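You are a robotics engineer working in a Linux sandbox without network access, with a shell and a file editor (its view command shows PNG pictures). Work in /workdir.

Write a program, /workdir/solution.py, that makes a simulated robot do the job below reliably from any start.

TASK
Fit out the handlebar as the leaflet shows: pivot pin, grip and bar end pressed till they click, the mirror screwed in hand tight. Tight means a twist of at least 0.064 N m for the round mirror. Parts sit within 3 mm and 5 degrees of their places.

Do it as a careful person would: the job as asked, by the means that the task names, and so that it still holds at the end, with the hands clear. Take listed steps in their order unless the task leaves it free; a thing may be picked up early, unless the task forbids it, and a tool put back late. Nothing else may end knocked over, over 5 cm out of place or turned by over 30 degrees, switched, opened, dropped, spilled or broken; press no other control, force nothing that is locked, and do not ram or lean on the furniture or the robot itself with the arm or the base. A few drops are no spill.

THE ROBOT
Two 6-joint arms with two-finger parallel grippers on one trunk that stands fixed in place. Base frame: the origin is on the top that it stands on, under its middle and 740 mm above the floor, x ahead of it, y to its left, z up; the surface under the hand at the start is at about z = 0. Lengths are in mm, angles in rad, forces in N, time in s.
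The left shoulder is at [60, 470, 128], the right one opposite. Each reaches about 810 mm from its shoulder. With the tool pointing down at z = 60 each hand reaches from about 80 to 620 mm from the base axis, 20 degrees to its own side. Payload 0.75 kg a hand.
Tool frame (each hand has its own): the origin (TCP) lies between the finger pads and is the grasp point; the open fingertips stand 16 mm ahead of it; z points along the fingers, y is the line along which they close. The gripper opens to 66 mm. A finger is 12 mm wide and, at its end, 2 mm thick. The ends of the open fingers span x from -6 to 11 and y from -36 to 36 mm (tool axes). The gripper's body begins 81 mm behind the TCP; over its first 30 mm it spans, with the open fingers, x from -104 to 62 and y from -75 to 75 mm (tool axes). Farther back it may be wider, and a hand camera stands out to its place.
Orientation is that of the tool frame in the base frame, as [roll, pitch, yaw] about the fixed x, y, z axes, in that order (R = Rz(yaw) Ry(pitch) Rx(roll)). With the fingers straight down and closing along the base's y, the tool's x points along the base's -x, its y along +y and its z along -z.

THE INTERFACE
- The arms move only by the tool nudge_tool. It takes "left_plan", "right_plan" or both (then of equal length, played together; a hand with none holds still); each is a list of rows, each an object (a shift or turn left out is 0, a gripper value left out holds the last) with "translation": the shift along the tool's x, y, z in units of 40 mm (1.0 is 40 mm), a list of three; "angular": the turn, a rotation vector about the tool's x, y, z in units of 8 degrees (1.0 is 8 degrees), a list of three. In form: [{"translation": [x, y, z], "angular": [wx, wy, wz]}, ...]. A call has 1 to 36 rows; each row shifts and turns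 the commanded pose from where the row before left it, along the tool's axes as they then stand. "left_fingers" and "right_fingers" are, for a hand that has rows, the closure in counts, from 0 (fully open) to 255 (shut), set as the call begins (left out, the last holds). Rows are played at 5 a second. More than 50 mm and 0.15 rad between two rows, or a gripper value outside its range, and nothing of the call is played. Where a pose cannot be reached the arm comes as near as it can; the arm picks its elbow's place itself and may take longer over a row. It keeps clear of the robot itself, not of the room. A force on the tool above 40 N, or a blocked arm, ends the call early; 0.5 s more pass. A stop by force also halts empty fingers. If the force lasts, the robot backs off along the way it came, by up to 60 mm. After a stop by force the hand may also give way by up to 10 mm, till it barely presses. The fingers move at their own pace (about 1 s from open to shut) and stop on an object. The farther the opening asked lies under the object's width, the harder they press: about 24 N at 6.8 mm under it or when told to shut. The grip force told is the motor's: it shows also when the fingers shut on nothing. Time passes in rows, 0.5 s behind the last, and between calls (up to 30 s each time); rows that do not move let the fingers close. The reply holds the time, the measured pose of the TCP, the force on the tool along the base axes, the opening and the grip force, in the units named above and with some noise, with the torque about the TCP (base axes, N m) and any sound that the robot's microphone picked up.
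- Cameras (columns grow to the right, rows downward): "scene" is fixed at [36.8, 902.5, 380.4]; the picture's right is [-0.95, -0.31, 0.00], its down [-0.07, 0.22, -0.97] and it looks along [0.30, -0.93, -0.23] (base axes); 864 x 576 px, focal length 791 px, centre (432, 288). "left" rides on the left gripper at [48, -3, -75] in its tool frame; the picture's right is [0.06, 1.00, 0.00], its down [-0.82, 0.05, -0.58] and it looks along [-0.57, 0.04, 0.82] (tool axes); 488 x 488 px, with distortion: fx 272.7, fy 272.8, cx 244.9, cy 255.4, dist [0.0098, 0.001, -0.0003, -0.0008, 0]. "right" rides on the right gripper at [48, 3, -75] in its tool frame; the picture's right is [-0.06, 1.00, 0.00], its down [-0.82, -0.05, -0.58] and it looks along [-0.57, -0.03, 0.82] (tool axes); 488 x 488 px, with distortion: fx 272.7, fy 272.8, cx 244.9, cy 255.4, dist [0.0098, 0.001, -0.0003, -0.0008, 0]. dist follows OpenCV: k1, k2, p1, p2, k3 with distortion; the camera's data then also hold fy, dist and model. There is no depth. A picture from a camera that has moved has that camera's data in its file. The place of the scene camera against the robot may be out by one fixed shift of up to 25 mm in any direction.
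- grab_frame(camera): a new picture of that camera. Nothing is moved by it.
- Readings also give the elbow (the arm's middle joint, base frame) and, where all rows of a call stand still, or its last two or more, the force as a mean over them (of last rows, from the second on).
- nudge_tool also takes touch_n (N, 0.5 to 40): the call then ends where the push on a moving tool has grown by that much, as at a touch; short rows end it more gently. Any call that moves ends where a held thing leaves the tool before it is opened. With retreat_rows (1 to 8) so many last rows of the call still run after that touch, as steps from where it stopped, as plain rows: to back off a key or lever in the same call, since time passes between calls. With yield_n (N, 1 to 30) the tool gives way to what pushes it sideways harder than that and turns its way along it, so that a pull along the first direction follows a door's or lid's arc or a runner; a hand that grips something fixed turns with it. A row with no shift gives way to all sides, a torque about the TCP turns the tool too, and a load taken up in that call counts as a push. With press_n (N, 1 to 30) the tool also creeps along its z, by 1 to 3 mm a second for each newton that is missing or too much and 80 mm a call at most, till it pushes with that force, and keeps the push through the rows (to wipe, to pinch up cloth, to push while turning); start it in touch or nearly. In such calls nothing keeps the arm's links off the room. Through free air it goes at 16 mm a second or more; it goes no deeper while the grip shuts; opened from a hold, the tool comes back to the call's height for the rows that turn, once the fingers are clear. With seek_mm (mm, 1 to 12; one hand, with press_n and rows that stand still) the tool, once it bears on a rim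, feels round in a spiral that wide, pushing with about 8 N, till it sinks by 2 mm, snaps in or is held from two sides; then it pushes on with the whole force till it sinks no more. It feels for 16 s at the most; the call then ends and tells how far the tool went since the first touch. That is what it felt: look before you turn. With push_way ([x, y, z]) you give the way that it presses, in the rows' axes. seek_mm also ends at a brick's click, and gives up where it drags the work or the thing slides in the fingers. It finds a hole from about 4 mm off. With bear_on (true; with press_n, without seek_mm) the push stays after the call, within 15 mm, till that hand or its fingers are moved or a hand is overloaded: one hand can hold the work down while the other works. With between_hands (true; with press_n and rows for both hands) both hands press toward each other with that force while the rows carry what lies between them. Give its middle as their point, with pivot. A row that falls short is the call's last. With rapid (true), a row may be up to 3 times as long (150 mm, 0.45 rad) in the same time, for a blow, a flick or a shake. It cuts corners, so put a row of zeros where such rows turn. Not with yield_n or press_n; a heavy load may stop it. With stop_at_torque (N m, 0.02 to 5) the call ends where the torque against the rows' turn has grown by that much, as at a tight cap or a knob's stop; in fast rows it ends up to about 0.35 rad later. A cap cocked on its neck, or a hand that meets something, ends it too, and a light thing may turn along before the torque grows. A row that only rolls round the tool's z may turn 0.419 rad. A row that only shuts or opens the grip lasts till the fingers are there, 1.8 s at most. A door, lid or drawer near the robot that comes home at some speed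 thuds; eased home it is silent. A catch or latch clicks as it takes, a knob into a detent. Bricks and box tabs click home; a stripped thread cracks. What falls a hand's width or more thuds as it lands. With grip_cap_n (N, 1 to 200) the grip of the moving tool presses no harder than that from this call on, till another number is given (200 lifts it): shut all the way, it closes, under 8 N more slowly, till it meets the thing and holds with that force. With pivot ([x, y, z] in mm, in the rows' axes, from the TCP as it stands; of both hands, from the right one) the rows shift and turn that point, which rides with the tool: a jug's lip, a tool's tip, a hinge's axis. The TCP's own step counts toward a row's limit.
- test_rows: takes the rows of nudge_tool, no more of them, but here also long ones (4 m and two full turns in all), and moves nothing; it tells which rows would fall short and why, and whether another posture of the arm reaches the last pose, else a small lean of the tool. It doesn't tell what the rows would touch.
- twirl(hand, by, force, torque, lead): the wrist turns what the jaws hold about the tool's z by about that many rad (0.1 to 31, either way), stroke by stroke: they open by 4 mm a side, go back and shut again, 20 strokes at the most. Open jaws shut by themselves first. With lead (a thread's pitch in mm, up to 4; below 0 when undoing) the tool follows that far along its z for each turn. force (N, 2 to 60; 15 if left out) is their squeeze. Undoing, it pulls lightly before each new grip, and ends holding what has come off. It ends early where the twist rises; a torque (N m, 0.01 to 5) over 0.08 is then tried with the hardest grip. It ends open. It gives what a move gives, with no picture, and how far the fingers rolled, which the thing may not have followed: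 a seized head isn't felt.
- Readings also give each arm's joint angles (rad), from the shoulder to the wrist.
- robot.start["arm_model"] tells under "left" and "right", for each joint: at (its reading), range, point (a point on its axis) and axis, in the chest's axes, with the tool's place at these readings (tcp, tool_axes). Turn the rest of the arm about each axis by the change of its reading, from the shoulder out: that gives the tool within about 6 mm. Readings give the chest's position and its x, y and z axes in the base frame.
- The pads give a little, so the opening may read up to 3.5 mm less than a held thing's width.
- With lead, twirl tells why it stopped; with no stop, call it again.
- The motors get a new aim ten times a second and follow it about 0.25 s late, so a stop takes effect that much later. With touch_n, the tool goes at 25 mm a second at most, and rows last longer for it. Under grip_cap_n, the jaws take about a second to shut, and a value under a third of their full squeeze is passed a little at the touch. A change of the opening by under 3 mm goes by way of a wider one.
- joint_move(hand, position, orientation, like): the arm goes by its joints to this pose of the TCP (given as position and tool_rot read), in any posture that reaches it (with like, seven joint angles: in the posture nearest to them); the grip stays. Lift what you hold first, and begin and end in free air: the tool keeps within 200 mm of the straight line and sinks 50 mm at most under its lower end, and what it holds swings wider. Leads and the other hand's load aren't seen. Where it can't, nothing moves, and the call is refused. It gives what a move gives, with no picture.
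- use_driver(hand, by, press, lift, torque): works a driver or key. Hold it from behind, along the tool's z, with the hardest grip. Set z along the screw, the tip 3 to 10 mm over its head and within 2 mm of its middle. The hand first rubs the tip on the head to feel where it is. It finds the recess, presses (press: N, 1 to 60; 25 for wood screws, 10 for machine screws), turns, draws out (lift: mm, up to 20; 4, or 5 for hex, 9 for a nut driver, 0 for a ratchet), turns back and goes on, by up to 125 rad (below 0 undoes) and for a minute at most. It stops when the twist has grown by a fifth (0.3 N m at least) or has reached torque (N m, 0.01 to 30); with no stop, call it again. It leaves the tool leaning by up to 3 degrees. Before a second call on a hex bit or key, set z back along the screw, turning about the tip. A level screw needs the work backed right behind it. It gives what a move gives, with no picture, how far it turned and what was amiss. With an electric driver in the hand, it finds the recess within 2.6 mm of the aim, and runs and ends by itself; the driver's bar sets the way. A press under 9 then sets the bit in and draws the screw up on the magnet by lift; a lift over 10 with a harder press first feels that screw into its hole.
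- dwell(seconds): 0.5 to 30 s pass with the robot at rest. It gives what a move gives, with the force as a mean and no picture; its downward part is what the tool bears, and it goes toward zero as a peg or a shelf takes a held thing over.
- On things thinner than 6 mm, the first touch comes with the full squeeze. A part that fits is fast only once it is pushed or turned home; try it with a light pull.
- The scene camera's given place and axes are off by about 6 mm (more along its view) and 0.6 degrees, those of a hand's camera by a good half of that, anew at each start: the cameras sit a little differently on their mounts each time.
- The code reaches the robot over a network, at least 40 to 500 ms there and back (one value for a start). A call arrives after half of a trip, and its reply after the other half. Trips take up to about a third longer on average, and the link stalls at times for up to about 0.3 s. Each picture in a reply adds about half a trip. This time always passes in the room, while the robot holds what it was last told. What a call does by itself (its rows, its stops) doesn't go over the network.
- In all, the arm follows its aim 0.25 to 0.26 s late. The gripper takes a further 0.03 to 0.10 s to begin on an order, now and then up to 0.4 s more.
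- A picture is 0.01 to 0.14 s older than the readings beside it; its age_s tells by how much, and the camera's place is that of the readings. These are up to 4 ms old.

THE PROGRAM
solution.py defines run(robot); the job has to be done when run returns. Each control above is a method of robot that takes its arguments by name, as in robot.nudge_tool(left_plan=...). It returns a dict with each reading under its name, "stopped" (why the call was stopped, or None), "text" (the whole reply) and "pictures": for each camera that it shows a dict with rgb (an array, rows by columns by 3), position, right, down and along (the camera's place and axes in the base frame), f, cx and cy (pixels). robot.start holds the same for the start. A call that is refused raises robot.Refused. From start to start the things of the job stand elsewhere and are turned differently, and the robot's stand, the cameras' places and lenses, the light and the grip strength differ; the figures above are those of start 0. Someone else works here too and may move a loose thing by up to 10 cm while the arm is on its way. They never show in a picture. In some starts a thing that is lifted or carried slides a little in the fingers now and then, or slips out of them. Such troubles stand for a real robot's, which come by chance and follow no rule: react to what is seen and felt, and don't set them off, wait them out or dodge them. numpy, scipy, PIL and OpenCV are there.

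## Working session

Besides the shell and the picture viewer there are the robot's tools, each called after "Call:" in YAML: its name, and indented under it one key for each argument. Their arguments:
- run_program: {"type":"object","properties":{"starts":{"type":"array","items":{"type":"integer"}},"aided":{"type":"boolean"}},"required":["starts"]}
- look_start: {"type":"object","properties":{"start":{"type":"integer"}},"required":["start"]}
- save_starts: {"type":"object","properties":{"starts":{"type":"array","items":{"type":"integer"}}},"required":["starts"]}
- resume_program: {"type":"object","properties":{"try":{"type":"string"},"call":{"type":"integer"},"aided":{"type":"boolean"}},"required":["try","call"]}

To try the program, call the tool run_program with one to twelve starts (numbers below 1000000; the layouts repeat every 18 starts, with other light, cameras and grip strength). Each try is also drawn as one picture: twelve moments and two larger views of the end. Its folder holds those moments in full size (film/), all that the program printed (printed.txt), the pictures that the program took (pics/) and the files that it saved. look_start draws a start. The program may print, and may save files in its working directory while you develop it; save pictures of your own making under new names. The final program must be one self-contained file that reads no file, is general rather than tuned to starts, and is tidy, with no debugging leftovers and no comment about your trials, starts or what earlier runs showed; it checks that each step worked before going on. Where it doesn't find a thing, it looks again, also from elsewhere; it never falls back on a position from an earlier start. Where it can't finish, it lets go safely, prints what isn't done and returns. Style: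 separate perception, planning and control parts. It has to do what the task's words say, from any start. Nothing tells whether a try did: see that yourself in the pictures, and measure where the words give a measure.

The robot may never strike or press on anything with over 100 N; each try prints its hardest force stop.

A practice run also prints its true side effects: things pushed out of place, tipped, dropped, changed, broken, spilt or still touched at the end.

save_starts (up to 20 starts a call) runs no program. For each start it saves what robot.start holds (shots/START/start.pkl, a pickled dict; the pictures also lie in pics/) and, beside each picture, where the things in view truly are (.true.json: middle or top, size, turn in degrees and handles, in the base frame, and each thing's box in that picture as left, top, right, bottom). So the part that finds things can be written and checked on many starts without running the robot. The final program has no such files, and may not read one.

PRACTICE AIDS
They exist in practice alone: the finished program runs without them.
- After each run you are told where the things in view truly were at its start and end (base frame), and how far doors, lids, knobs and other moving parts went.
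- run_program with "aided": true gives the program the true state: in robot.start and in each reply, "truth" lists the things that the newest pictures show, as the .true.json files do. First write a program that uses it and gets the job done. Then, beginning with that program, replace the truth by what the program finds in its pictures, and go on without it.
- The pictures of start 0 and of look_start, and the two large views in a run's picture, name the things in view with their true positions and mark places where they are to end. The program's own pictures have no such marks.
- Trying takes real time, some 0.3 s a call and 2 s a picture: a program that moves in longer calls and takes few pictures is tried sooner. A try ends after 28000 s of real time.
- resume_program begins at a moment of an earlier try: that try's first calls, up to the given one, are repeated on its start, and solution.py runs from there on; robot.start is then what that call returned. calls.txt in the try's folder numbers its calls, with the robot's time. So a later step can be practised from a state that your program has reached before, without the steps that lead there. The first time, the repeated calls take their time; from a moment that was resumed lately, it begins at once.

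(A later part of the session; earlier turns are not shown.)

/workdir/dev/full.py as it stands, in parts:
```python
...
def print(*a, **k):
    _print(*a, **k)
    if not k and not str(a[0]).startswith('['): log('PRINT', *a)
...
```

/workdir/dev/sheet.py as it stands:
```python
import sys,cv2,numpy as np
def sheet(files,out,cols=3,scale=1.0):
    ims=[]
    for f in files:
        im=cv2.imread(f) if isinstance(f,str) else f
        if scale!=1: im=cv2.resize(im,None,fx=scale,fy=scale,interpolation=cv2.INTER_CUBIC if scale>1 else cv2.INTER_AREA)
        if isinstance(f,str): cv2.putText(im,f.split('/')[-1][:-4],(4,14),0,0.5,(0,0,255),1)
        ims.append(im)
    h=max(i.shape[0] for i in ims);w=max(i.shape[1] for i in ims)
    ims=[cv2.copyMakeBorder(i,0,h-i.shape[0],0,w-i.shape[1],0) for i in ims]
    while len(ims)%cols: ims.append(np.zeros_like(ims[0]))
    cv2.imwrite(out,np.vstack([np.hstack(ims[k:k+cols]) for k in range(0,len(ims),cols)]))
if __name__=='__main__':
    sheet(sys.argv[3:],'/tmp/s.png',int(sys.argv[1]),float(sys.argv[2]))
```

View /tmp/s.png

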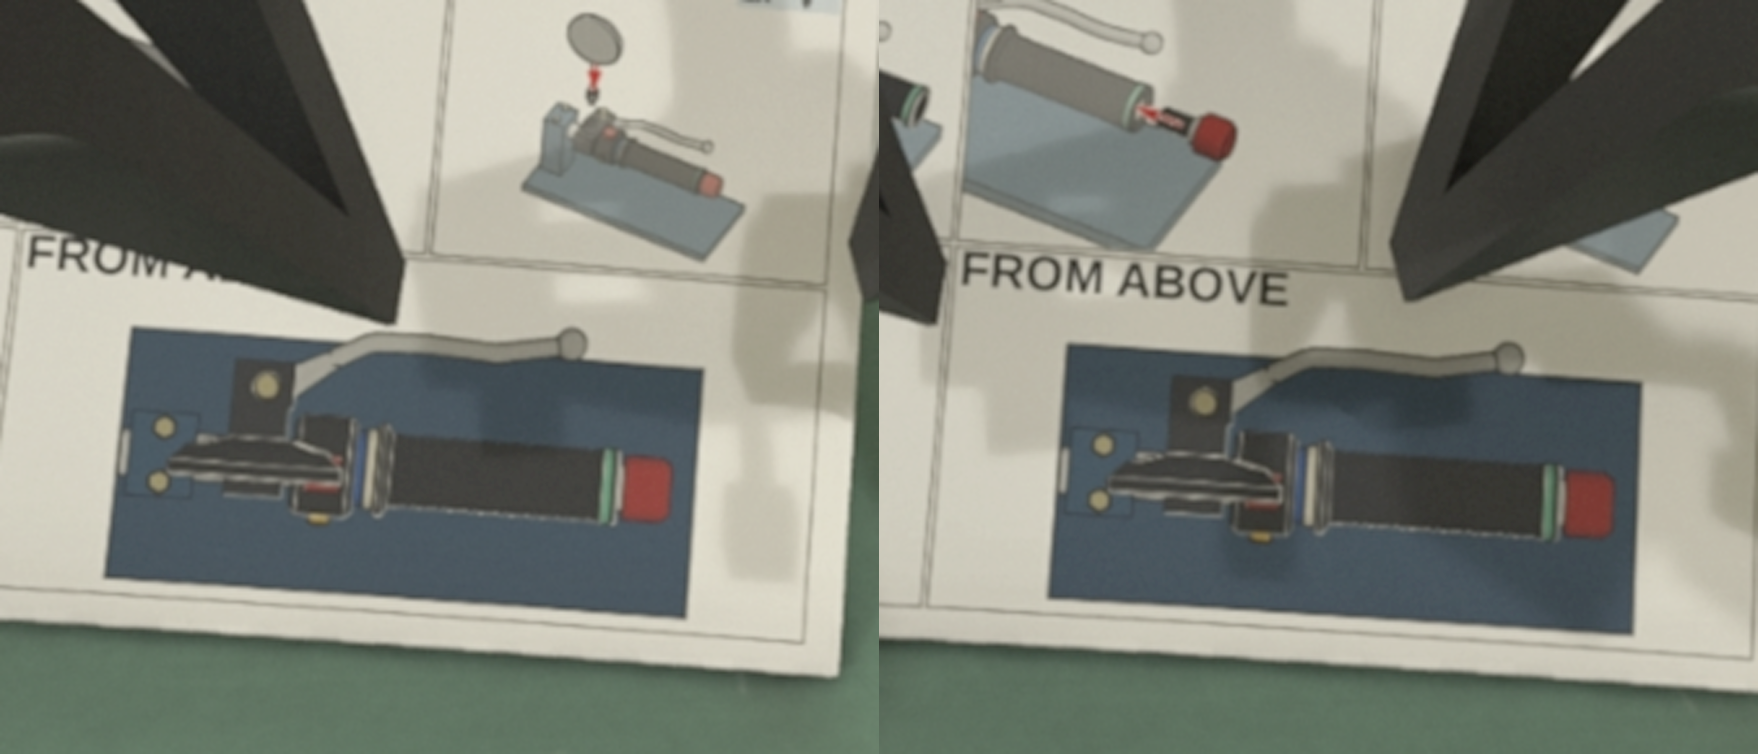

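```bash
cd /workdir; P=runs/031_start70/pics; python dev/sheet.py 3 0.9 $P/000_left.png $P/000_right.png $P/007_left.png $P/008_right.png $P/013_left.png $P/014_right.png; python - <<'EOF'
import pickle,glob,os,numpy as np
np.set_printoptions(precision=2,suppress=True)
for r in sorted(glob.glob('runs/031*')):
    out=[]
    for s in 'lr':
        f=sorted(glob.glob(r+'/ov/*_%s.pkl'%s))[0]; out.append(pickle.load(open(f,'rb'))['balance'])
    print(r,*out)
EOF
sed -n 55,135p src/d_world.py; sed -n 64,112p src/c_vision.py
```

```text
runs/031_start64 [1.19 1.24 1.22] [1.19 1.15 1.1 ]
runs/031_start65 [1.2  1.19 1.21] [1.01 1.01 1.05]
runs/031_start66 [1.13 1.18 1.21] [1.17 1.22 1.24]
runs/031_start67 [1.32 1.31 1.36] [1.19 1.25 1.35]
runs/031_start68 [1.07 1.06 1.09] [1.12 1.14 1.2 ]
runs/031_start69 [0.85 0.88 0.89] [1.36 1.31 1.31]
runs/031_start70 [1.3  1.3  1.31] [1. 1. 1.]
runs/031_start71 [1.13 1.19 1.2 ] [1.34 1.31 1.28]
runs/031_start72 [1.51 1.52 1.58] [1.28 1.26 1.3 ]
runs/031_start73 [1.27 1.26 1.31] [1.16 1.17 1.17]
runs/031_start74 [1.08 1.01 0.98] [0.95 0.95 0.95]
runs/031_start75 [1.25 1.24 1.17] [1.12 1.12 1.1 ]
    REMAINDER = np.diag([0.9, 0.9, 0.9, 0.004, 0.004, 0.004])
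    REMAINDER_RANGE = 0.6

    def __init__(self, side, cells, start):
        self.side, self.cells, self.terms = side, cells, np.zeros(self.TERMS)
        self.anchor = np.zeros(6)
        self.take(start)
        picture = start["pictures"][side]
        axes = Rotation.from_matrix(np.c_[picture["right"], picture["down"], picture["along"]])
        self.mount = inverse(self.reading) @ pose(picture["position"], axes.as_matrix())
        self.mount_support = 0.0
        self.balance = colour_balance(picture)

    def take(self, reply):
        self.reading = reading_pose(reply, self.side)
        self.joints = solve_joints(self.side, self.reading)
        self.width = reply[self.side + "_gripper_width"]
        self.force = np.array(reply[self.side + "_wrist_force"])
        self.torque = np.array(reply[self.side + "_torque"])
        self._model = self.model(self.reading)

    def nearness(self, joints):
        return np.exp(-np.linalg.norm(joints - self.anchor) / self.REMAINDER_RANGE)

    def model(self, reading):
        """Shift and turn of the tool (base axes) for each term: offsets, sag, gains, mounting."""
        joints, turn, position = solve_joints(self.side, reading), reading[:3, :3], reading[:3, 3]
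        motion = jacobian(self.side, joints)
        weight = jacobian(self.side, joints, position - 110 * turn[:, 2])[2]
        travel = joints - (-np.sign(SHOULDERS[self.side][1]), 0.4, 1.2, 0, 1.4, 0)
        return np.hstack([motion * 0.03, motion * weight * 1e-4, motion * travel * 0.02,
                          carrier(pose(position - (300, 0, 100))) * (3, 3, 3, 0.02, 0.02, 0.02),
                          np.kron(np.eye(2), turn) * (1, 1, 1, 0.01, 0.01, 0.01),
                          self.REMAINDER * self.nearness(joints)])

    @property
    def pose(self):
        error = self._model @ self.terms
        return pose(self.reading[:3, 3] + error[:3], rotation(error[3:]) @ self.reading[:3, :3])

    def reading_for(self, tool):
        """What the arm has to read for its tool to be truly at a pose."""
        reading = tool
        for _ in range(4):
            error = self.model(reading) @ self.terms
            reading = pose(tool[:3, 3] - error[:3], rotation(-error[3:]) @ tool[:3, :3])
        return reading

    def sensitivity(self, size):
        rows = np.zeros((6, size))
        rows[:, self.cells] = np.kron(np.eye(2), self.pose[:3, :3].T) @ self._model
        return rows

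    def correct(self, change):
        self.terms = self.terms + change[self.cells]

    def move_anchor(self, covariance):
        """Lets the remainder fade by the way that the arm has come since the last picture."""
        kept = self.nearness(self.joints)
        cells = np.arange(self.cells.stop - 6, self.cells.stop)
        self.terms[-6:] *= kept
        covariance[cells] *= kept
        covariance[:, cells] *= kept
        covariance[cells, cells] += 1 - kept ** 2
        self.anchor = self.joints
        self._model = self.model(self.reading)

    def find_mount(self, picture):
        """Sets the camera's place on the hand by the outline of the open fingers."""
        view = View(picture, self.mount, balance=self.balance)
        fit = fit_pose(gripper_shape(round(self.width)), view, np.eye(4), spread(3, 0.25))
        if fit.support > self.mount_support + 0.1:
            self.mount, self.mount_support = inverse(fit.pose) @ self.mount, fit.support

    def solids(self):
        return arm_solids(self.side, self.pose, self.width)


class World:
    """Everything that is believed about the room."""


class View:
    """One picture, the pose of its camera in the base frame, and what hides parts of it."""

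    def __init__(self, picture, camera, covers=(), balance=(1, 1, 1)):
        self.rgb = picture["rgb"].astype(np.float32) * np.float32(balance)
        self.smooth = cv2.GaussianBlur(self.rgb, (0, 0), 0.7)
        self.focal = np.array([picture["f"], picture.get("fy", picture["f"])])
        self.middle = np.array([picture["cx"], picture["cy"]]) - 0.5
        self.lens = np.array(picture.get("dist", np.zeros(5)), float)
        self.size = np.array(self.rgb.shape[1::-1])
        self.camera, self.covers = camera, list(covers)
        self._directions, self._paints = {}, {}

    def project(self, points):
        """Pixels of points given in the camera's frame."""
        depth = np.maximum(points[..., 2], 5.0)
        x, y = np.clip(points[..., 0] / depth, -3, 3), np.clip(points[..., 1] / depth, -3, 3)
        k1, k2, p1, p2, k3 = self.lens
        r2 = np.minimum(x * x + y * y, 2.0)
        gain = 1 + r2 * (k1 + r2 * (k2 + r2 * k3))
        bent = [x * gain + 2 * p1 * x * y + p2 * (r2 + 2 * x * x),
                y * gain + 2 * p2 * x * y + p1 * (r2 + 2 * y * y)]
        return np.stack(bent, axis=-1) * self.focal + self.middle

    def pixels(self, points):
        return self.project(place(inverse(self.camera), points))

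    def rays(self, pixels):
        """Directions in the base frame through pixels."""
        matrix = np.array([[self.focal[0], 0, self.middle[0]], [0, self.focal[1], self.middle[1]], EZ])
        flat = cv2.undistortPoints(np.asarray(pixels, float).reshape(-1, 1, 2), matrix, self.lens)[:, 0]
        return np.c_[flat, np.ones(len(flat))] @ self.camera[:3, :3].T

    def on_level(self, pixels, z):
        rays, eye = self.rays(pixels), self.camera[:3, 3]
        return eye + rays * ((z - eye[2]) / np.minimum(rays[:, 2], -0.02))[:, None]

    def inside(self, pixels, margin=3):
        return np.all((pixels > margin) & (pixels < self.size - 1 - margin), axis=-1)

    def hidden(self, points):
        return hidden_from(self.camera[:3, 3], points, self.covers)

    @staticmethod
    def sample(image, pixels):
        pixels = pixels.astype(np.float32)
        return cv2.remap(image, pixels[..., 0], pixels[..., 1], cv2.INTER_LINEAR,
                         borderMode=cv2.BORDER_CONSTANT)
```

View /tmp/s.png

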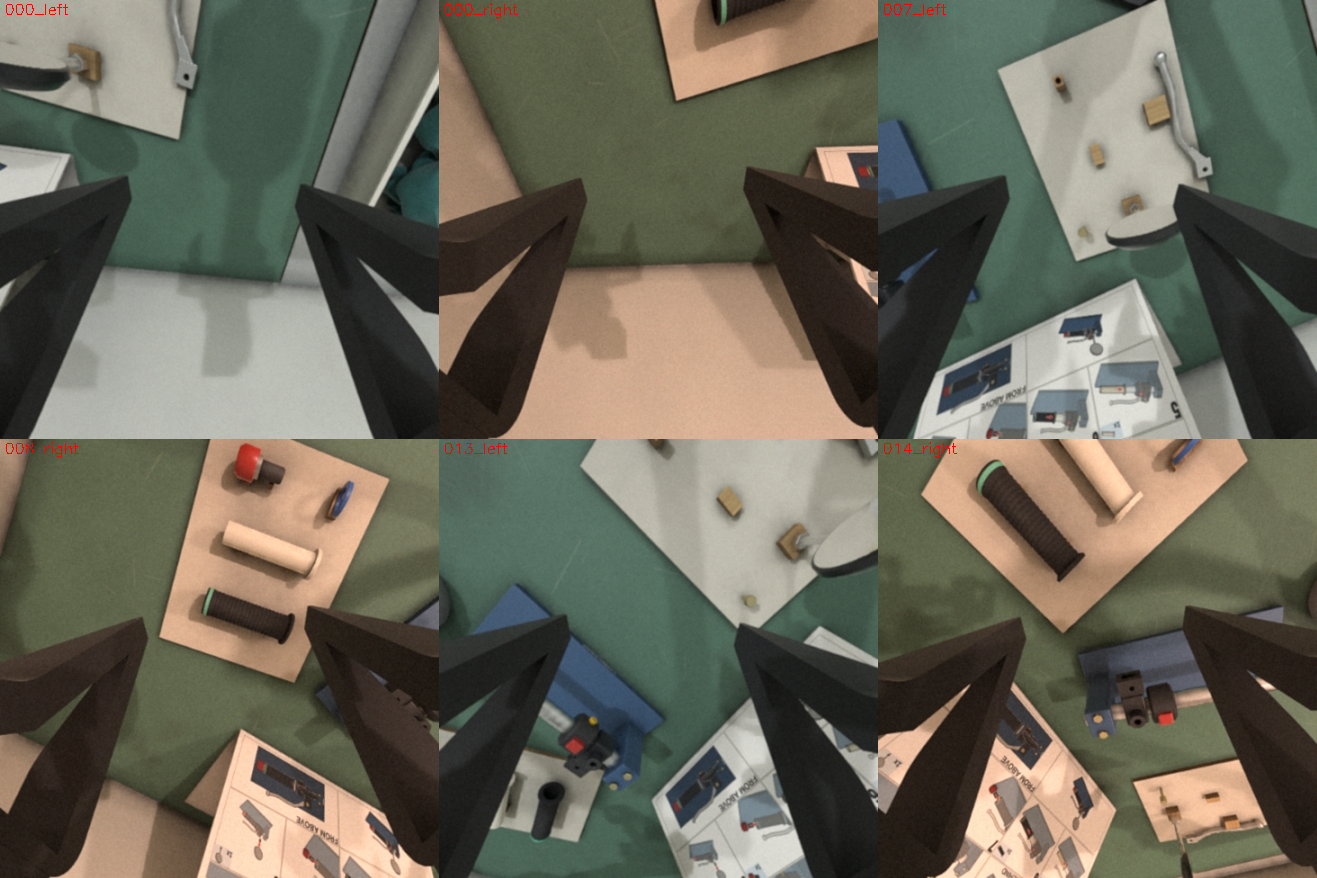

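Call:
save_starts:
  starts: [200,201,202,203,204,205,206,207,208,209,210,211,212,213,214,215,216,217,218,219]

```text
shots/200: start.pkl, pics/000_scene.true.json, pics/000_right.true.json, pics/000_left.true.json
shots/201: start.pkl, pics/000_scene.true.json, pics/000_right.true.json, pics/000_left.true.json
shots/202: start.pkl, pics/000_scene.true.json, pics/000_right.true.json, pics/000_left.true.json
shots/203: start.pkl, pics/000_scene.true.json, pics/000_right.true.json, pics/000_left.true.json
shots/204: start.pkl, pics/000_scene.true.json, pics/000_right.true.json, pics/000_left.true.json
shots/205: start.pkl, pics/000_scene.true.json, pics/000_right.true.json, pics/000_left.true.json
shots/206: start.pkl, pics/000_scene.true.json, pics/000_right.true.json, pics/000_left.true.json
shots/207: start.pkl, pics/000_scene.true.json, pics/000_right.true.json, pics/000_left.true.json
shots/208: start.pkl, pics/000_scene.true.json, pics/000_right.true.json, pics/000_left.true.json
shots/209: start.pkl, pics/000_scene.true.json, pics/000_right.true.json, pics/000_left.true.json
shots/210: start.pkl, pics/000_scene.true.json, pics/000_right.true.json, pics/000_left.true.json
shots/211: start.pkl, pics/000_scene.true.json, pics/000_right.true.json, pics/000_left.true.json
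shots/212: start.pkl, pics/000_scene.true.json, pics/000_right.true.json, pics/000_left.true.json
shots/213: start.pkl, pics/000_scene.true.json, pics/000_right.true.json, pics/000_left.true.json
shots/214: start.pkl, pics/000_scene.true.json, pics/000_right.true.json, pics/000_left.true.json
shots/215: start.pkl, pics/000_scene.true.json, pics/000_right.true.json, pics/000_left.true.json
shots/216: start.pkl, pics/000_scene.true.json, pics/000_right.true.json, pics/000_left.true.json
shots/217: start.pkl, pics/000_scene.true.json, pics/000_right.true.json, pics/000_left.true.json
shots/218: start.pkl, pics/000_scene.true.json, pics/000_right.true.json, pics/000_left.true.json
shots/219: start.pkl, pics/000_scene.true.json, pics/000_right.true.json, pics/000_left.true.json
```

```bash
cd /workdir; grep -v "call " runs/031_start69/log.txt | grep -v "sightings" | cut -c1-200 | sed -n '/put_in mirror/,$p' | head -120
```

```text
[47 197s] > put_in mirror
[47 197s] > pick_up mirror
[47 200s] > take left mirror
[47 200s] > hover left mirror
[50 209s]   see 050_l handlebar stub OK sup 0.82 n 312 like 0.76  moved [-0.  -0.9 -0.7] [-0.1 -0.   0.1]
[50 210s]   see 050_l mirror OK sup 0.74 n 97 like 0.85  moved [0. 1. 0.] [ 0.1 -0.   0.1]
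[53 213s]   settle left True 1 from [0.1 0.9 2. ] [ 0.   0.1 -0.1] to [ 0.6 -0.9 -0.4] [-0.2 -0.  -0.2] trim [ 0.   1.  -0.2 -0.2  1.2  0.2]
[57 218s]   settle left False 3 from [0.4 0.6 1.6] [ 0.4 -0.  -0. ] to [ 0.2 -0.5  0.2] [-0.1 -0.  -0. ] trim [ 0.   0.7 -0.2 -1.   2.4  0.2]
[59 222s] > enter left mirror
[59 222s] VARIANT D
[60 229s] > post_observer left mirror
[64 250s]   see 064_r handlebar stub OK sup 0.76 n 547 like 0.60 S moved [ 0.9 -0.4  0.3] [ 0.1 -0.3  1. ]
[64 251s]   see 064_l handlebar stub OK sup 0.77 n 202 like 0.79  moved [-0.2 -0.6  0.1] [-0.1 -0.1  0. ]
[64 252s]   see 064_r lever board NO sup 0.93 n 28 like 0.40  moved [0. 0. 0.] [0. 0. 0.]
[64 252s]   see 064_r mirror NO sup 0.34 n 106 like 0.70 S moved [0. 0. 0.] [0. 0. 0.]
[64 253s]   see 064_r mirror NO sup 0.36 n 104 like 0.48 S moved [0. 0. 0.] [0. 0. 0.]
[64 253s]   see 064_r mirror OK sup 0.58 n 77 like 0.90 S moved [-22.7 -34.7   0.6] [-16.    7.1   3. ]
[64 253s] watched True mirror d 44.7 aside [-21.6 -32.9   0. ] ang [-15.7   5.2   0. ] F [-1.  0.  7.] w 15.8
[64 253s] > post_observer left mirror
[69 275s]   see 069_r handlebar stub OK sup 0.77 n 411 like 0.68  moved [-0.7  0.2  0.8] [-0.2  0.  -0. ]
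[69 275s]   see 069_l handlebar stub OK sup 0.80 n 98 like 0.88  moved [-0.1  0.2 -0.2] [ 0.1  0.  -0. ]
[69 275s] watched False mirror d 44.8 aside [-21.8 -32.7   0. ] ang [-15.6   5.5   0. ] F [-1.  0.  7.] w 15.8
[69 275s] > line_up left mirror
[73 283s]   see 073_r handlebar stub OK sup 0.77 n 413 like 0.70  moved [-0.2 -0.1 -0. ] [-0.   0.   0.1]
[73 283s]   see 073_l handlebar stub OK sup 0.82 n 192 like 0.83  moved [ 0.  -0.4  0.2] [-0.1 -0.  -0.1]
[73 283s]   see 073_r mirror OK sup 0.62 n 95 like 0.82  moved [0.2 0.1 1. ] [-0.3  0.3 -0.8]
[73 284s]   see 073_r mirror OK sup 0.66 n 87 like 0.81 S moved [ 2.2 -0.2  1.3] [-0.5 -0.4 -2.8]
[73 284s]   see 073_r mirror OK sup 0.67 n 92 like 0.81 S moved [ 0.7 -0.1  1. ] [-0.7 -0.5 -8. ]
[73 284s] watched True mirror d 40.3 aside [ 2.8 -1.2  0. ] ang [ 0.4 -2.4  0. ] F [-5. -3. 10.] w 15.5
[77 290s]   see 077_r handlebar stub OK sup 0.77 n 411 like 0.71  moved [-0.1 -0.   0.1] [ 0. -0.  0.]
[77 290s]   see 077_l handlebar stub OK sup 0.77 n 206 like 0.83  moved [-0.1  0.1  0.2] [-0.  0. -0.]
[77 290s]   see 077_r mirror NO sup 0.38 n 96 like 0.61  moved [0. 0. 0.] [0. 0. 0.]
[77 290s]   see 077_r mirror NO sup 0.50 n 104 like 0.72 S moved [0. 0. 0.] [0. 0. 0.]
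[77 290s]   see 077_r mirror NO sup 0.46 n 96 like 0.57 S moved [0. 0. 0.] [0. 0. 0.]
[77 290s] watched False mirror d 39.8 aside [4.2 4.2 0. ] ang [ 1.3 -2.7  0. ] F [-0. -1. 13.] w 16.0
[81 297s]   see 081_r handlebar stub OK sup 0.77 n 405 like 0.72  moved [0. 0. 0.] [ 0. -0.  0.]
[81 297s]   see 081_l handlebar stub OK sup 0.77 n 204 like 0.82  moved [0.2 0.  0.1] [-0. -0.  0.]
[81 297s]   see 081_r mirror OK sup 0.52 n 93 like 0.54 S moved [ 41.9 -17.    6.4] [ -5.7 -19.4 -10.2]
[81 297s]   see 081_r mirror OK sup 0.51 n 103 like 0.67 S moved [-60.8  -0.8   0.2] [-1.  24.3  5.8]
[81 297s]   see 081_r mirror NO sup 0.49 n 95 like 0.59 S moved [0. 0. 0.] [0. 0. 0.]
[81 297s] watched True mirror d 47.8 aside [ 46.  -11.6   0. ] ang [ -5.7 -21.6   0. ] F [ 1. -1. 12.] w 16.0
[82 303s] adv to 5.0 f 2 mirror d 39.5 aside [4.8 6.1 0. ] ang [ 2.  -4.3  0. ] F [-12.  -2.  22.] w 16.8
[82 303s] wiggle mirror
[83 310s] wiggled mirror d 41.8 aside [-2.5 -1.   0. ] ang [ 0.1 -0.1  0. ] F [-10.  -1.   3.] w 15.8
[84 314s] adv to 4.0 f 2 mirror d 41.0 aside [1.2 4.8 0. ] ang [ 1.8 -4.2  0. ] F [ 5. -1. 30.] w 15.8
[87 317s]   see 087_r handlebar stub OK sup 0.78 n 406 like 0.71  moved [0. 0. 0.] [-0. -0. -0.]
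[87 317s]   see 087_l handlebar stub OK sup 0.72 n 242 like 0.80  moved [ 0.4 -0.6 -0. ] [-0. -0. -0.]
[87 317s]   see 087_l lever board NO sup 0.96 n 22 like 0.43  moved [0. 0. 0.] [0. 0. 0.]
[87 318s]   see 087_r mirror NO sup 0.49 n 94 like 0.57  moved [0. 0. 0.] [0. 0. 0.]
[87 318s]   see 087_l mirror NO sup 0.31 n 287 like 0.36 S moved [0. 0. 0.] [0. 0. 0.]
[87 319s]   see 087_r mirror NO sup 0.49 n 134 like 0.43 S moved [0. 0. 0.] [0. 0. 0.]
[87 319s]   see 087_l mirror NO sup 0.28 n 298 like 0.23 S moved [0. 0. 0.] [0. 0. 0.]
[87 319s]   see 087_r mirror OK sup 0.51 n 92 like 0.65 S moved [-4.9 -0.7  0.1] [ 0.4 -0.2  8.6]
[87 319s]   see 087_l mirror NO sup 0.29 n 313 like 0.26 S moved [0. 0. 0.] [0. 0. 0.]
[87 319s] watched False mirror d 41.0 aside [1.1 5.5 0. ] ang [ 1.8 -4.3  0. ] F [ 5. -1. 30.] w 15.8
[88 323s] adv to 17.0 f 0 mirror d 41.0 aside [1.6 6.  0. ] ang [ 1.7 -3.2  0. ] F [-9. -2. 17.] w 16.0
[91 326s]   see 091_r handlebar stub OK sup 0.78 n 405 like 0.71  moved [-0.  0. -0.] [ 0. -0. -0.]
[91 326s]   see 091_l handlebar stub OK sup 0.72 n 241 like 0.79  moved [0.  0.3 0.3] [ 0.1 -0.   0. ]
[91 326s]   see 091_l lever board NO sup 0.93 n 26 like 0.32  moved [0. 0. 0.] [0. 0. 0.]
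[91 326s]   see 091_r mirror NO sup 0.41 n 100 like 0.73  moved [0. 0. 0.] [0. 0. 0.]
[91 327s]   see 091_l mirror NO sup 0.29 n 297 like 0.23 S moved [0. 0. 0.] [0. 0. 0.]
[91 327s]   see 091_r mirror NO sup 0.49 n 143 like 0.36 S moved [0. 0. 0.] [0. 0. 0.]
[91 327s]   see 091_l mirror NO sup 0.30 n 264 like 0.31 S moved [0. 0. 0.] [0. 0. 0.]
[91 327s]   see 091_r mirror NO sup 0.40 n 106 like 0.74 S moved [0. 0. 0.] [0. 0. 0.]
[91 327s]   see 091_l mirror NO sup 0.18 n 304 like 0.24 S moved [0. 0. 0.] [0. 0. 0.]
[91 327s] watched False mirror d 40.8 aside [1.7 6.1 0. ] ang [ 1.6 -3.2  0. ] F [-9. -3. 16.] w 16.0
[91 327s] > post_observer left mirror
[96 353s]   see 096_r handlebar stub OK sup 0.79 n 468 like 0.76  moved [-2.  -1.8  1.6] [-0.5  0.1  0.5]
[96 354s]   see 096_l handlebar stub OK sup 0.72 n 242 like 0.81  moved [-0.1 -0.1  0.1] [-0.  0.  0.]
[96 354s]   see 096_r lever board NO sup 0.86 n 37 like 0.63  moved [0. 0. 0.] [0. 0. 0.]
[96 354s]   see 096_l lever board NO sup 0.88 n 26 like 0.49  moved [0. 0. 0.] [0. 0. 0.]
[96 354s]   see 096_l grip board NO sup 0.98 n 22 like 0.94  moved [0. 0. 0.] [0. 0. 0.]
[96 354s]   see 096_r mirror NO sup 0.44 n 110 like 0.65 S moved [0. 0. 0.] [0. 0. 0.]
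[96 354s]   see 096_l mirror NO sup 0.28 n 259 like 0.09 S moved [0. 0. 0.] [0. 0. 0.]
[96 354s]   see 096_r mirror NO sup 0.45 n 110 like 0.66 S moved [0. 0. 0.] [0. 0. 0.]
[96 355s]   see 096_l mirror NO sup 0.18 n 225 like 0.30 S moved [0. 0. 0.] [0. 0. 0.]
[96 355s]   see 096_r mirror NO sup 0.47 n 111 like 0.67 S moved [0. 0. 0.] [0. 0. 0.]
[96 355s]   see 096_l mirror NO sup 0.16 n 188 like 0.00 S moved [0. 0. 0.] [0. 0. 0.]
[96 355s] watched False mirror d 40.8 aside [1.8 6.6 0. ] ang [ 1.5 -3.   0. ] F [-3. -1. 21.] w 16.0
[96 355s] > line_up left mirror
[100 364s]   see 100_r handlebar stub OK sup 0.80 n 465 like 0.75  moved [-0.1 -0.1  0.1] [-0. -0. -0.]
[100 365s]   see 100_l handlebar stub OK sup 0.73 n 239 like 0.79  moved [-0.2 -0.2 -0. ] [-0.  0. -0.]
[100 365s]   see 100_r lever board NO sup 0.89 n 38 like 0.66  moved [0. 0. 0.] [0. 0. 0.]
[100 365s]   see 100_l lever board NO sup 0.93 n 28 like 0.38  moved [0. 0. 0.] [0. 0. 0.]
[100 365s]   see 100_l grip board NO sup 0.95 n 22 like 0.89  moved [0. 0. 0.] [0. 0. 0.]
[100 365s]   see 100_r mirror NO sup 0.46 n 104 like 0.71 S moved [0. 0. 0.] [0. 0. 0.]
[100 365s]   see 100_l mirror NO sup 0.29 n 250 like 0.07 S moved [0. 0. 0.] [0. 0. 0.]
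[100 365s]   see 100_r mirror NO sup 0.45 n 113 like 0.72 S moved [0. 0. 0.] [0. 0. 0.]
[100 365s]   see 100_l mirror NO sup 0.15 n 182 like 0.23 S moved [0. 0. 0.] [0. 0. 0.]
[100 366s]   see 100_r mirror NO sup 0.49 n 131 like 0.51 S moved [0. 0. 0.] [0. 0. 0.]
[100 366s]   see 100_l mirror NO sup 0.21 n 186 like 0.27 S moved [0. 0. 0.] [0. 0. 0.]
[100 366s] watched False mirror d 40.9 aside [0.6 6.5 0. ] ang [ 1.4 -2.4  0. ] F [-2.  0. 13.] w 16.0
[104 373s]   see 104_r handlebar stub OK sup 0.79 n 464 like 0.77  moved [-0.1 -0.1 -0. ] [-0. -0. -0.]
[104 373s]   see 104_l handlebar stub OK sup 0.73 n 238 like 0.81  moved [-0.   0.1 -0. ] [ 0.  0. -0.]
[104 373s]   see 104_r lever board NO sup 0.87 n 36 like 0.66  moved [0. 0. 0.] [0. 0. 0.]
[104 374s]   see 104_l lever board NO sup 0.92 n 29 like 0.51  moved [0. 0. 0.] [0. 0. 0.]
[104 374s]   see 104_l grip board NO sup 0.95 n 22 like 0.91  moved [0. 0. 0.] [0. 0. 0.]
[104 374s]   see 104_r mirror NO sup 0.40 n 105 like 0.69 S moved [0. 0. 0.] [0. 0. 0.]
[104 374s]   see 104_l mirror NO sup 0.31 n 265 like 0.21 S moved [0. 0. 0.] [0. 0. 0.]
[104 374s]   see 104_r mirror NO sup 0.31 n 113 like 0.53 S moved [0. 0. 0.] [0. 0. 0.]
[104 374s]   see 104_l mirror NO sup 0.16 n 175 like 0.21 S moved [0. 0. 0.] [0. 0. 0.]
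[104 374s]   see 104_r mirror OK sup 0.51 n 127 like 0.85 S moved [-45.3  53.9 -27.3] [13.5 12.6  6.5]
[104 375s]   see 104_l mirror NO sup 0.28 n 206 like 0.21  moved [0. 0. 0.] [0. 0. 0.]
[104 375s] watched False mirror d 40.9 aside [0.7 6.2 0. ] ang [ 1.5 -2.5  0. ] F [ 3. -1. 18.] w 16.0
[108 382s]   see 108_r handlebar stub OK sup 0.78 n 464 like 0.77  moved [-0. -0.  0.] [-0.  0.  0.]
[108 383s]   see 108_l handlebar stub OK sup 0.72 n 239 like 0.80  moved [ 0.1  0.1 -0. ] [ 0. -0.  0.]
[108 383s]   see 108_r lever board NO sup 0.88 n 36 like 0.66  moved [0. 0. 0.] [0. 0. 0.]
[108 383s]   see 108_l lever board NO sup 0.89 n 28 like 0.50  moved [0. 0. 0.] [0. 0. 0.]
[108 383s]   see 108_l grip board NO sup 0.92 n 24 like 0.86  moved [0. 0. 0.] [0. 0. 0.]
[108 384s]   see 108_r mirror NO sup 0.44 n 109 like 0.65 S moved [0. 0. 0.] [0. 0. 0.]
[108 384s]   see 108_l mirror NO sup 0.34 n 267 like 0.23 S moved [0. 0. 0.] [0. 0. 0.]
[108 384s]   see 108_r mirror NO sup 0.37 n 134 like 0.70 S moved [0. 0. 0.] [0. 0. 0.]
[108 384s]   see 108_l mirror NO sup 0.19 n 186 like 0.26 S moved [0. 0. 0.] [0. 0. 0.]
[108 385s]   see 108_r mirror NO sup 0.36 n 146 like 0.58 S moved [0. 0. 0.] [0. 0. 0.]
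[108 385s]   see 108_l mirror NO sup 0.24 n 202 like 0.45 S moved [0. 0. 0.] [0. 0. 0.]
[108 385s] watched False mirror d 40.8 aside [0.5 6.2 0. ] ang [ 1.7 -2.6  0. ] F [ 4. -1. 21.] w 16.0
[109 391s] REPLY nudge_tool ['stopped in row 10 (left hand): the force on the tool passed its limit at 40 N (the readings are from after the stop); the commanded pose is now the measured one']
[109 391s] PRINT fit the mirror: a move ended early (stopped in row 10 (left hand): the force on the tool passed its limit at 40 N (the readings are from after the stop); the commanded pose is now the
[109 391s] > recover
[114 401s]   see 114_l handlebar stub OK sup 0.86 n 268 like 0.91  moved [-0.4  0.1 -0. ] [ 0.   0.  -0.1]
```

```bash
cd /workdir; grep "call " runs/031_start69/log.txt | sed -n '40,52p' | cut -c1-110; O=runs/031_start69/ov; python dev/sheet.py 3 0.55 $O/064_r.jpg $O/064_l.jpg $O/069_r.jpg $O/073_r.jpg $O/081_r.jpg $O/096_r.jpg; grep -v "call " runs/031_start69/log.txt | grep -v "sightings\|  see" | cut -c1-170 | sed -n '/^\[109/,$p' | head -70
```

```text
[54 215s]    call nudge_tool L [444.0, 303.7, 138.8] [2.4, -1.4, 0.1] 38.0 R [259.6, -86.3, 125.4] [-2.2, -2.7
[55 216s]    call nudge_tool L [442.7, 303.1, 139.1] [2.6, -2.4, 2.1] 38.0 R [259.6, -86.2, 125.6] [-1.5, -3.1
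[56 217s]    call nudge_tool L [443.1, 304.5, 138.8] [5.3, -2.7, 1.4] 38.0 R [259.7, -86.1, 125.7] [-1.2, -2.1
[57 218s]    call nudge_tool L [442.9, 303.9, 140.3] [4.9, -2.1, 2.5] 38.0 R [259.8, -86.0, 125.9] [-0.8, -1.0
[58 219s]    call nudge_tool L [441.9, 304.1, 140.3] [-1.8, 0.2, 0.0] 19.5 R [260.0, -86.1, 126.1] [-0.8, -1.5
[59 222s]    call nudge_tool L [442.2, 303.9, 174.8] [6.5, -3.7, 5.5] 16.0 R [260.1, -86.0, 126.3] [-0.3, 0.2,
[60 229s]    call nudge_tool L [243.8, 45.8, 273.4] [1.9, -3.7, 13.1] 15.8 R [260.2, -85.9, 126.6] [0.5, 0.0, 
[61 244s]    call nudge_tool L [243.7, 45.9, 273.4] [0.2, 0.9, 7.3] 15.8 R [283.0, 5.8, 148.6] [-2.7, -3.9, -2
[62 245s]    call dwell L [243.7, 45.9, 273.4] [0.1, 1.0, 7.2] 15.8 R [283.1, 5.9, 149.0] [-2.4, -3.4, -1.8] 6
[65 269s]    call nudge_tool L [243.6, 45.9, 273.4] [0.0, 0.5, 7.0] 15.8 R [265.2, -18.2, 179.3] [5.2, 6.5, -0
[66 271s]    call nudge_tool L [243.7, 45.9, 273.4] [1.3, 0.6, 6.7] 15.8 R [262.9, -18.1, 153.3] [0.8, 1.8, -0
[67 272s]    call dwell L [243.6, 45.9, 273.4] [0.4, 0.9, 6.7] 15.8 R [262.9, -18.1, 153.4] [0.1, 0.8, -0.3] 6
[70 279s]    call nudge_tool L [236.3, 39.1, 277.4] [-3.8, 4.3, 10.5] 15.5 R [262.8, -18.2, 153.7] [0.9, 0.9, 
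[109 391s] REPLY nudge_tool ['stopped in row 10 (left hand): the force on the tool passed its limit at 40 N (the readings are from after the stop); the commanded pose is 
[109 391s] PRINT fit the mirror: a move ended early (stopped in row 10 (left hand): the force on the tool passed its limit at 40 N (the readings are from after the stop);
[109 391s] > recover
[114 403s] > put_in mirror
[114 403s] > enter left mirror
[116 407s] > post_observer left mirror
[121 444s] watched True mirror d 3.1 aside [ 0.6 33.4  0. ] ang [7.8 6.9 0. ] F [ 1.  1. -1.] w 14.2
[121 444s] > post_observer left mirror
[126 484s] watched True mirror d 0.6 aside [-1.5 38.   0. ] ang [9.8 1.4 0. ] F [ 0.  1. -0.] w 14.2
[126 484s] > line_up left mirror
[130 492s] watched True mirror d 24.2 aside [ 0.8 -1.3  0. ] ang [ 0.  -1.1  0. ] F [5. 1. 3.] w 14.2
[134 498s] watched True mirror d 22.0 aside [-0.8 -0.9  0. ] ang [ 0.1 -0.3  0. ] F [-0.  0. -1.] w 14.2
[138 503s] watched True mirror d 19.4 aside [0.9 0.4 0. ] ang [ 0.1 -0.2  0. ] F [-6. -2. -6.] w 14.2
[139 506s] adv to 5.0 f 2 mirror d 5.2 aside [0.3 1.1 0. ] ang [0.2 0.  0. ] F [14.  3.  6.] w 14.2
[142 510s] watched True mirror d 4.9 aside [-1.4  1.5  0. ] ang [0.4 0.6 0. ] F [14.  3.  5.] w 14.2
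[142 510s] entered at 2.9 d 4.9 wrist 0.30
[143 512s] adv to 3.0 f 5 mirror d 4.2 aside [-2.2  4.6  0. ] ang [ 0.1 -0.1  0. ] F [13.  5.  8.] w 14.0
[145 517s] turned [1.57 3.  ] False tz [-0.01  0.03  0.02] mirror d 4.3 aside [5.9 2.7 0. ] ang [ 0.3 -0.7  0. ] F [20.  6.  7.] w 13.8
[148 524s] REPLY nudge_tool ['left hand out of reach, approached as far as the arm can: row 5 (row 5: joint 5 at its end (1 is at the shoulder); short by 1.0 mm and 0.14 
[148 524s] PRINT fit the mirror: a move ended early (out of reach)
[148 524s] > recover
[150 527s] REPLY nudge_tool ['left hand out of reach, approached as far as the arm can: row 2 (row 2: joint 5 at its end (1 is at the shoulder); short by 4.0 mm and 0.0 r
[150 527s] PRINT fit the mirror: a move ended early (out of reach)
[150 527s] > recover
[152 530s] REPLY nudge_tool ['left hand out of reach, approached as far as the arm can: row 2 (row 2: joint 5 at its end (1 is at the shoulder); short by 4.0 mm and 0.0 r
[152 530s] PRINT fit the mirror: a move ended early (out of reach)
[152 530s] > recover
[154 533s] REPLY nudge_tool ['left hand out of reach, approached as far as the arm can: row 2 (row 2: joint 5 at its end (1 is at the shoulder); short by 4.0 mm and 0.0 r
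[154 533s] PRINT fit the mirror: a move ended early (out of reach)
[154 533s] > recover
[156 536s] REPLY nudge_tool ['left hand out of reach, approached as far as the arm can: row 2 (row 2: joint 5 at its end (1 is at the shoulder); short by 5.0 mm and 0.0 r
[156 536s] PRINT fit the mirror: a move ended early (out of reach)
[156 536s] > recover
[158 539s] REPLY nudge_tool ['left hand out of reach, approached as far as the arm can: row 2 (row 2: joint 5 at its end (1 is at the shoulder); short by 4.0 mm and 0.017
[158 539s] PRINT fit the mirror: a move ended early (out of reach)
[158 539s] > recover
[160 541s] REPLY nudge_tool ['left hand out of reach, approached as far as the arm can: row 2 (row 2: joint 5 at its end (1 is at the shoulder); short by 4.0 mm and 0.017
[160 541s] PRINT fit the mirror: a move ended early (out of reach)
[160 541s] STEP fit the mirror False sim 327 s cpu 78 s
[160 541s]   TRUE round mirror [-74.4  -2.8 200. ] yaw 8.0 tilt 1 stub [252.0, -19.0, 57.0] -86.0
[160 541s] checkpoint 3
[160 541s] > lay_down left mirror
[160 541s] > hand_over left mirror
[160 544s] > park right
[163 558s] > take right mirror
[163 558s] > hover right mirror
[174 580s]   settle right False 3 from [-0.  -1.9  2.2] [ 0.1 -0.   0.2] to [-0.7 -0.8  1.9] [-0.2 -0.3  0.3] trim [ 0.   0.  -3.  -1.3  0.3 -1.3]
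[176 583s]   settle right True 1 from [-0.9 -1.3  0.4] [ 0.  -0.1  0.1] to [-0.3 -0.1  0.3] [-0.3  0.  -0.1] trim [ 0.   0.  -3.  -0.7  0.2 -1.1]
[178 586s] REPLY nudge_tool ['heard: thud, thud, thud', 'stopped in row 1 (right hand): the held thing left the tool; the commanded pose is now the measured one']
[178 586s] PRINT clear the hands: a move ended early (stopped in row 1 (right hand): the held thing left the tool; the commanded pose is now the measured one)
[178 586s] > recover
[180 588s] > draw_back left 25
[183 591s] > draw_back right 25
[188 597s] > park left
[190 602s] > park right
[191 606s] STEP clear the hands True sim 388 s cpu 85 s
[191 606s] checkpoint 4
[191 606s] PRINT Not done: fit the mirror; check the lever
```

View /tmp/s.png

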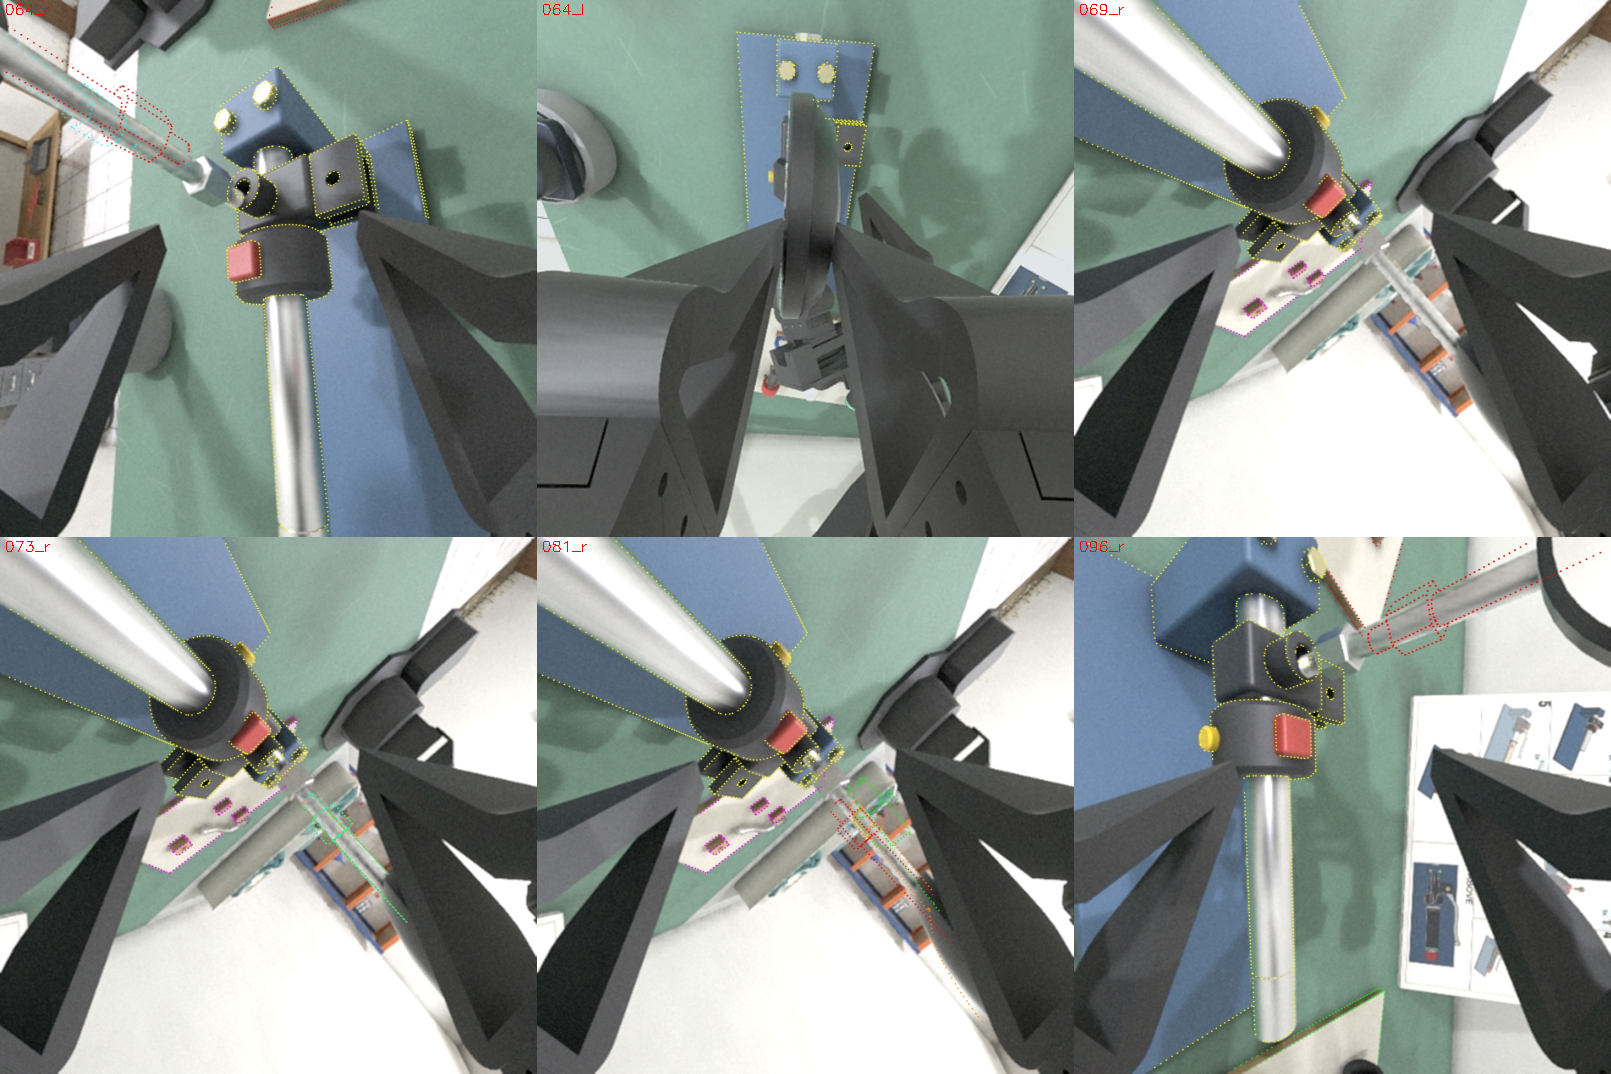

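```bash
cd /workdir; grep -v "call " runs/031_start65/log.txt | grep -v "sightings\|handlebar stub\|board\|settle" | cut -c1-150 | sed -n '/enter left mirror/,/entered at/p' | grep -v "  see" | head -64; cat src/b_tarm.py | sed -n 1,30p
```

```text
[69 236s] > enter left mirror
[69 236s] VARIANT F
[70 245s] > post_observer left mirror
[75 267s] watched True mirror d 23.4 aside [-59.9   4.6   0. ] ang [ 1.6 25.5  0. ] F [1. 0. 3.] w 17.9
[75 267s] > post_observer left mirror
[79 293s] watched False mirror d 24.0 aside [-59.5   4.7   0. ] ang [ 1.9 26.1  0. ] F [ 0. -0.  3.] w 17.9
[79 293s] > line_up left mirror
[83 306s] watched False mirror d 14.9 aside [-0.9  1.9  0. ] ang [0.1 0.6 0. ] F [5. 3. 1.] w 17.7
[91 319s] watched False mirror d 13.5 aside [-0.2  1.2  0. ] ang [0.2 0.1 0. ] F [4. 2. 2.] w 17.7
[95 329s] watched False mirror d 13.4 aside [-0.3  0.3  0. ] ang [-0.2  0.1  0. ] F [ 1.  1. -2.] w 17.7
[96 332s] adv to 5.0 f 2 mirror d 2.9 aside [-1.9  0.8  0. ] ang [-0.2  0.3  0. ] F [7. 3. 1.] w 17.7
[99 338s] watched True mirror d 12.2 aside [44.6  4.6  0. ] ang [  4.4 -18.8   0. ] F [7. 3. 1.] w 17.7
[100 343s] adv to 17.0 f 0 mirror d 15.9 aside [-0.3  1.6  0. ] ang [0.1 0.2 0. ] F [-8. -3. -6.] w 17.7
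[103 347s] watched True mirror d 16.1 aside [0.8 2.5 0. ] ang [-0.   0.2  0. ] F [-8. -3. -6.] w 17.7
[103 347s] > post_observer left mirror
[108 366s] watched True mirror d 16.0 aside [1.  1.1 0. ] ang [-0.5  0.2  0. ] F [-2. -1. -2.] w 17.7
[108 366s] > line_up left mirror
[116 378s] watched True mirror d 9.3 aside [-0.9 -2.4  0. ] ang [ 7.4 -4.6  0. ] F [ 1.  0. -2.] w 17.7
[122 390s] watched True mirror d 15.2 aside [ 1. -0.  0.] ang [-0.9 -0.1  0. ] F [5. 4. 0.] w 17.7
[130 402s] watched True mirror d 13.4 aside [-0.3 -0.5  0. ] ang [-0.5 -0.3  0. ] F [3. 2. 2.] w 17.7
[131 404s] adv to 5.0 f 2 mirror d 8.8 aside [-0.4  1.9  0. ] ang [ 0.1 -0.6  0. ] F [10.  6.  7.] w 17.7
[131 404s] wiggle mirror
[132 414s] wiggled mirror d 7.1 aside [0.2 1.2 0. ] ang [-0.  -0.1  0. ] F [-8. -4. -5.] w 17.5
[133 415s] adv to 4.0 f 2 mirror d 6.6 aside [1.5 1.1 0. ] ang [ 0.5 -0.6  0. ] F [10.  3.  4.] w 17.5
[136 424s] watched True mirror d 7.0 aside [-0.7  1.   0. ] ang [0.7 0.1 0. ] F [9. 4. 2.] w 17.5
[137 427s] adv to 17.0 f 0 mirror d 17.0 aside [-0.2  1.6  0. ] ang [0.2 0.1 0. ] F [-9. -6. -8.] w 17.5
[140 432s] watched True mirror d 17.2 aside [0.1 2.3 0. ] ang [ 0.4 -0.2  0. ] F [-9. -5. -6.] w 17.5
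[140 432s] > post_observer left mirror
[145 461s] watched True mirror d 17.5 aside [-3.7  9.   0. ] ang [-6.3  6.4  0. ] F [-4. -2. -3.] w 17.5
[145 461s] > line_up left mirror
[149 470s] watched True mirror d 19.6 aside [ 0.2 -0.6  0. ] ang [-0.3 -0.6  0. ] F [2. 1. 0.] w 17.5
[157 483s] watched True mirror d 13.6 aside [-0.1  0.5  0. ] ang [-0.  -0.2  0. ] F [ 2.  1. -0.] w 17.5
[161 489s] watched True mirror d 12.6 aside [-0.7 -0.6  0. ] ang [-0.4 -0.3  0. ] F [ 2.  1. -1.] w 17.5
[162 491s] adv to 5.0 f 2 mirror d 9.9 aside [-0.5  0.4  0. ] ang [ 0.3 -0.6  0. ] F [7. 5. 7.] w 17.5
[162 491s] wiggle mirror
[163 497s] wiggled mirror d 10.6 aside [-3.1  0.6  0. ] ang [ 0.1 -0.2  0. ] F [-9. -1. -1.] w 17.5
[164 499s] adv to 4.0 f 2 mirror d 10.6 aside [0.9 2.8 0. ] ang [ 0.5 -1.   0. ] F [ 3.  3. 18.] w 17.5
[167 506s] watched True mirror d 10.1 aside [-5.4 -4.1  0. ] ang [-2.3  1.4  0. ] F [ 2.  4. 19.] w 17.5
[168 509s] adv to 17.0 f 0 mirror d 16.7 aside [-1.5 -0.4  0. ] ang [-0.1  0.1  0. ] F [7. 5. 2.] w 17.5
[171 514s] watched True mirror d 17.2 aside [-1.7 -0.4  0. ] ang [-0.1  0.   0. ] F [8. 4. 2.] w 17.5
[171 514s] > post_observer left mirror
[176 536s] watched True mirror d 20.0 aside [-1.9 -3.2  0. ] ang [-0.9 -0.4  0. ] F [ 4.  2. -1.] w 17.5
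[176 536s] > line_up left mirror
[180 541s] watched True mirror d 21.0 aside [-0.2  0.5  0. ] ang [-0.  -0.1  0. ] F [-5. -1. -6.] w 17.5
[188 552s] watched True mirror d 12.7 aside [2.6 1.6 0. ] ang [-0.7 -0.8  0. ] F [5. 2. 1.] w 17.5
[196 562s] watched True mirror d 12.1 aside [2.1 0.4 0. ] ang [-0.2 -0.6  0. ] F [ 1.  1. -2.] w 17.5
[197 564s] adv to 5.0 f 2 mirror d 5.8 aside [2.2 0.4 0. ] ang [ 0.  -0.3  0. ] F [-1.  0. 11.] w 17.2
[200 567s] watched True mirror d 5.0 aside [-1.2 -0.7  0. ] ang [-0.6  1.2  0. ] F [-0.  0. 10.] w 17.2
[200 567s] entered at -117.7 d 5.0 wrist 2.52
# ======================================================================================
# The arms' kinematics
# ======================================================================================

SHOULDERS = {"left": np.array([60.0, 470, 128]), "right": np.array([60.0, -470, 128])}
OTHER = {"left": "right", "right": "left"}
UPPER_ARM, ELBOW_OFFSET = np.hypot(300, 59.55), np.arctan2(59.55, 300)
FOREARM, WRIST_TO_TOOL = 300.0, 199.7
JOINT_LOW = np.array([-2.6, -1.3, 0.47, -2.4, 0.3, -2.92])
JOINT_HIGH = np.array([2.6, 1.1, 2.85, 2.4, 2.08, 2.92])


def turns_about(axis, angles):
    first, second = (axis + 1) % 3, (axis + 2) % 3
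    turns = np.zeros(np.shape(angles) + (3, 3))
    turns[..., axis, axis] = 1
    turns[..., first, first] = turns[..., second, second] = np.cos(angles)
    turns[..., second, first] = np.sin(angles)
    turns[..., first, second] = -np.sin(angles)
    return turns


@dataclass
class Posture:
    """Where an arm is for one or many sets of joint angles."""
    tool: np.ndarray
    corner: np.ndarray      # where the upper arm bends toward the elbow
    elbow: np.ndarray
    wrist: np.ndarray
    axes: list
```

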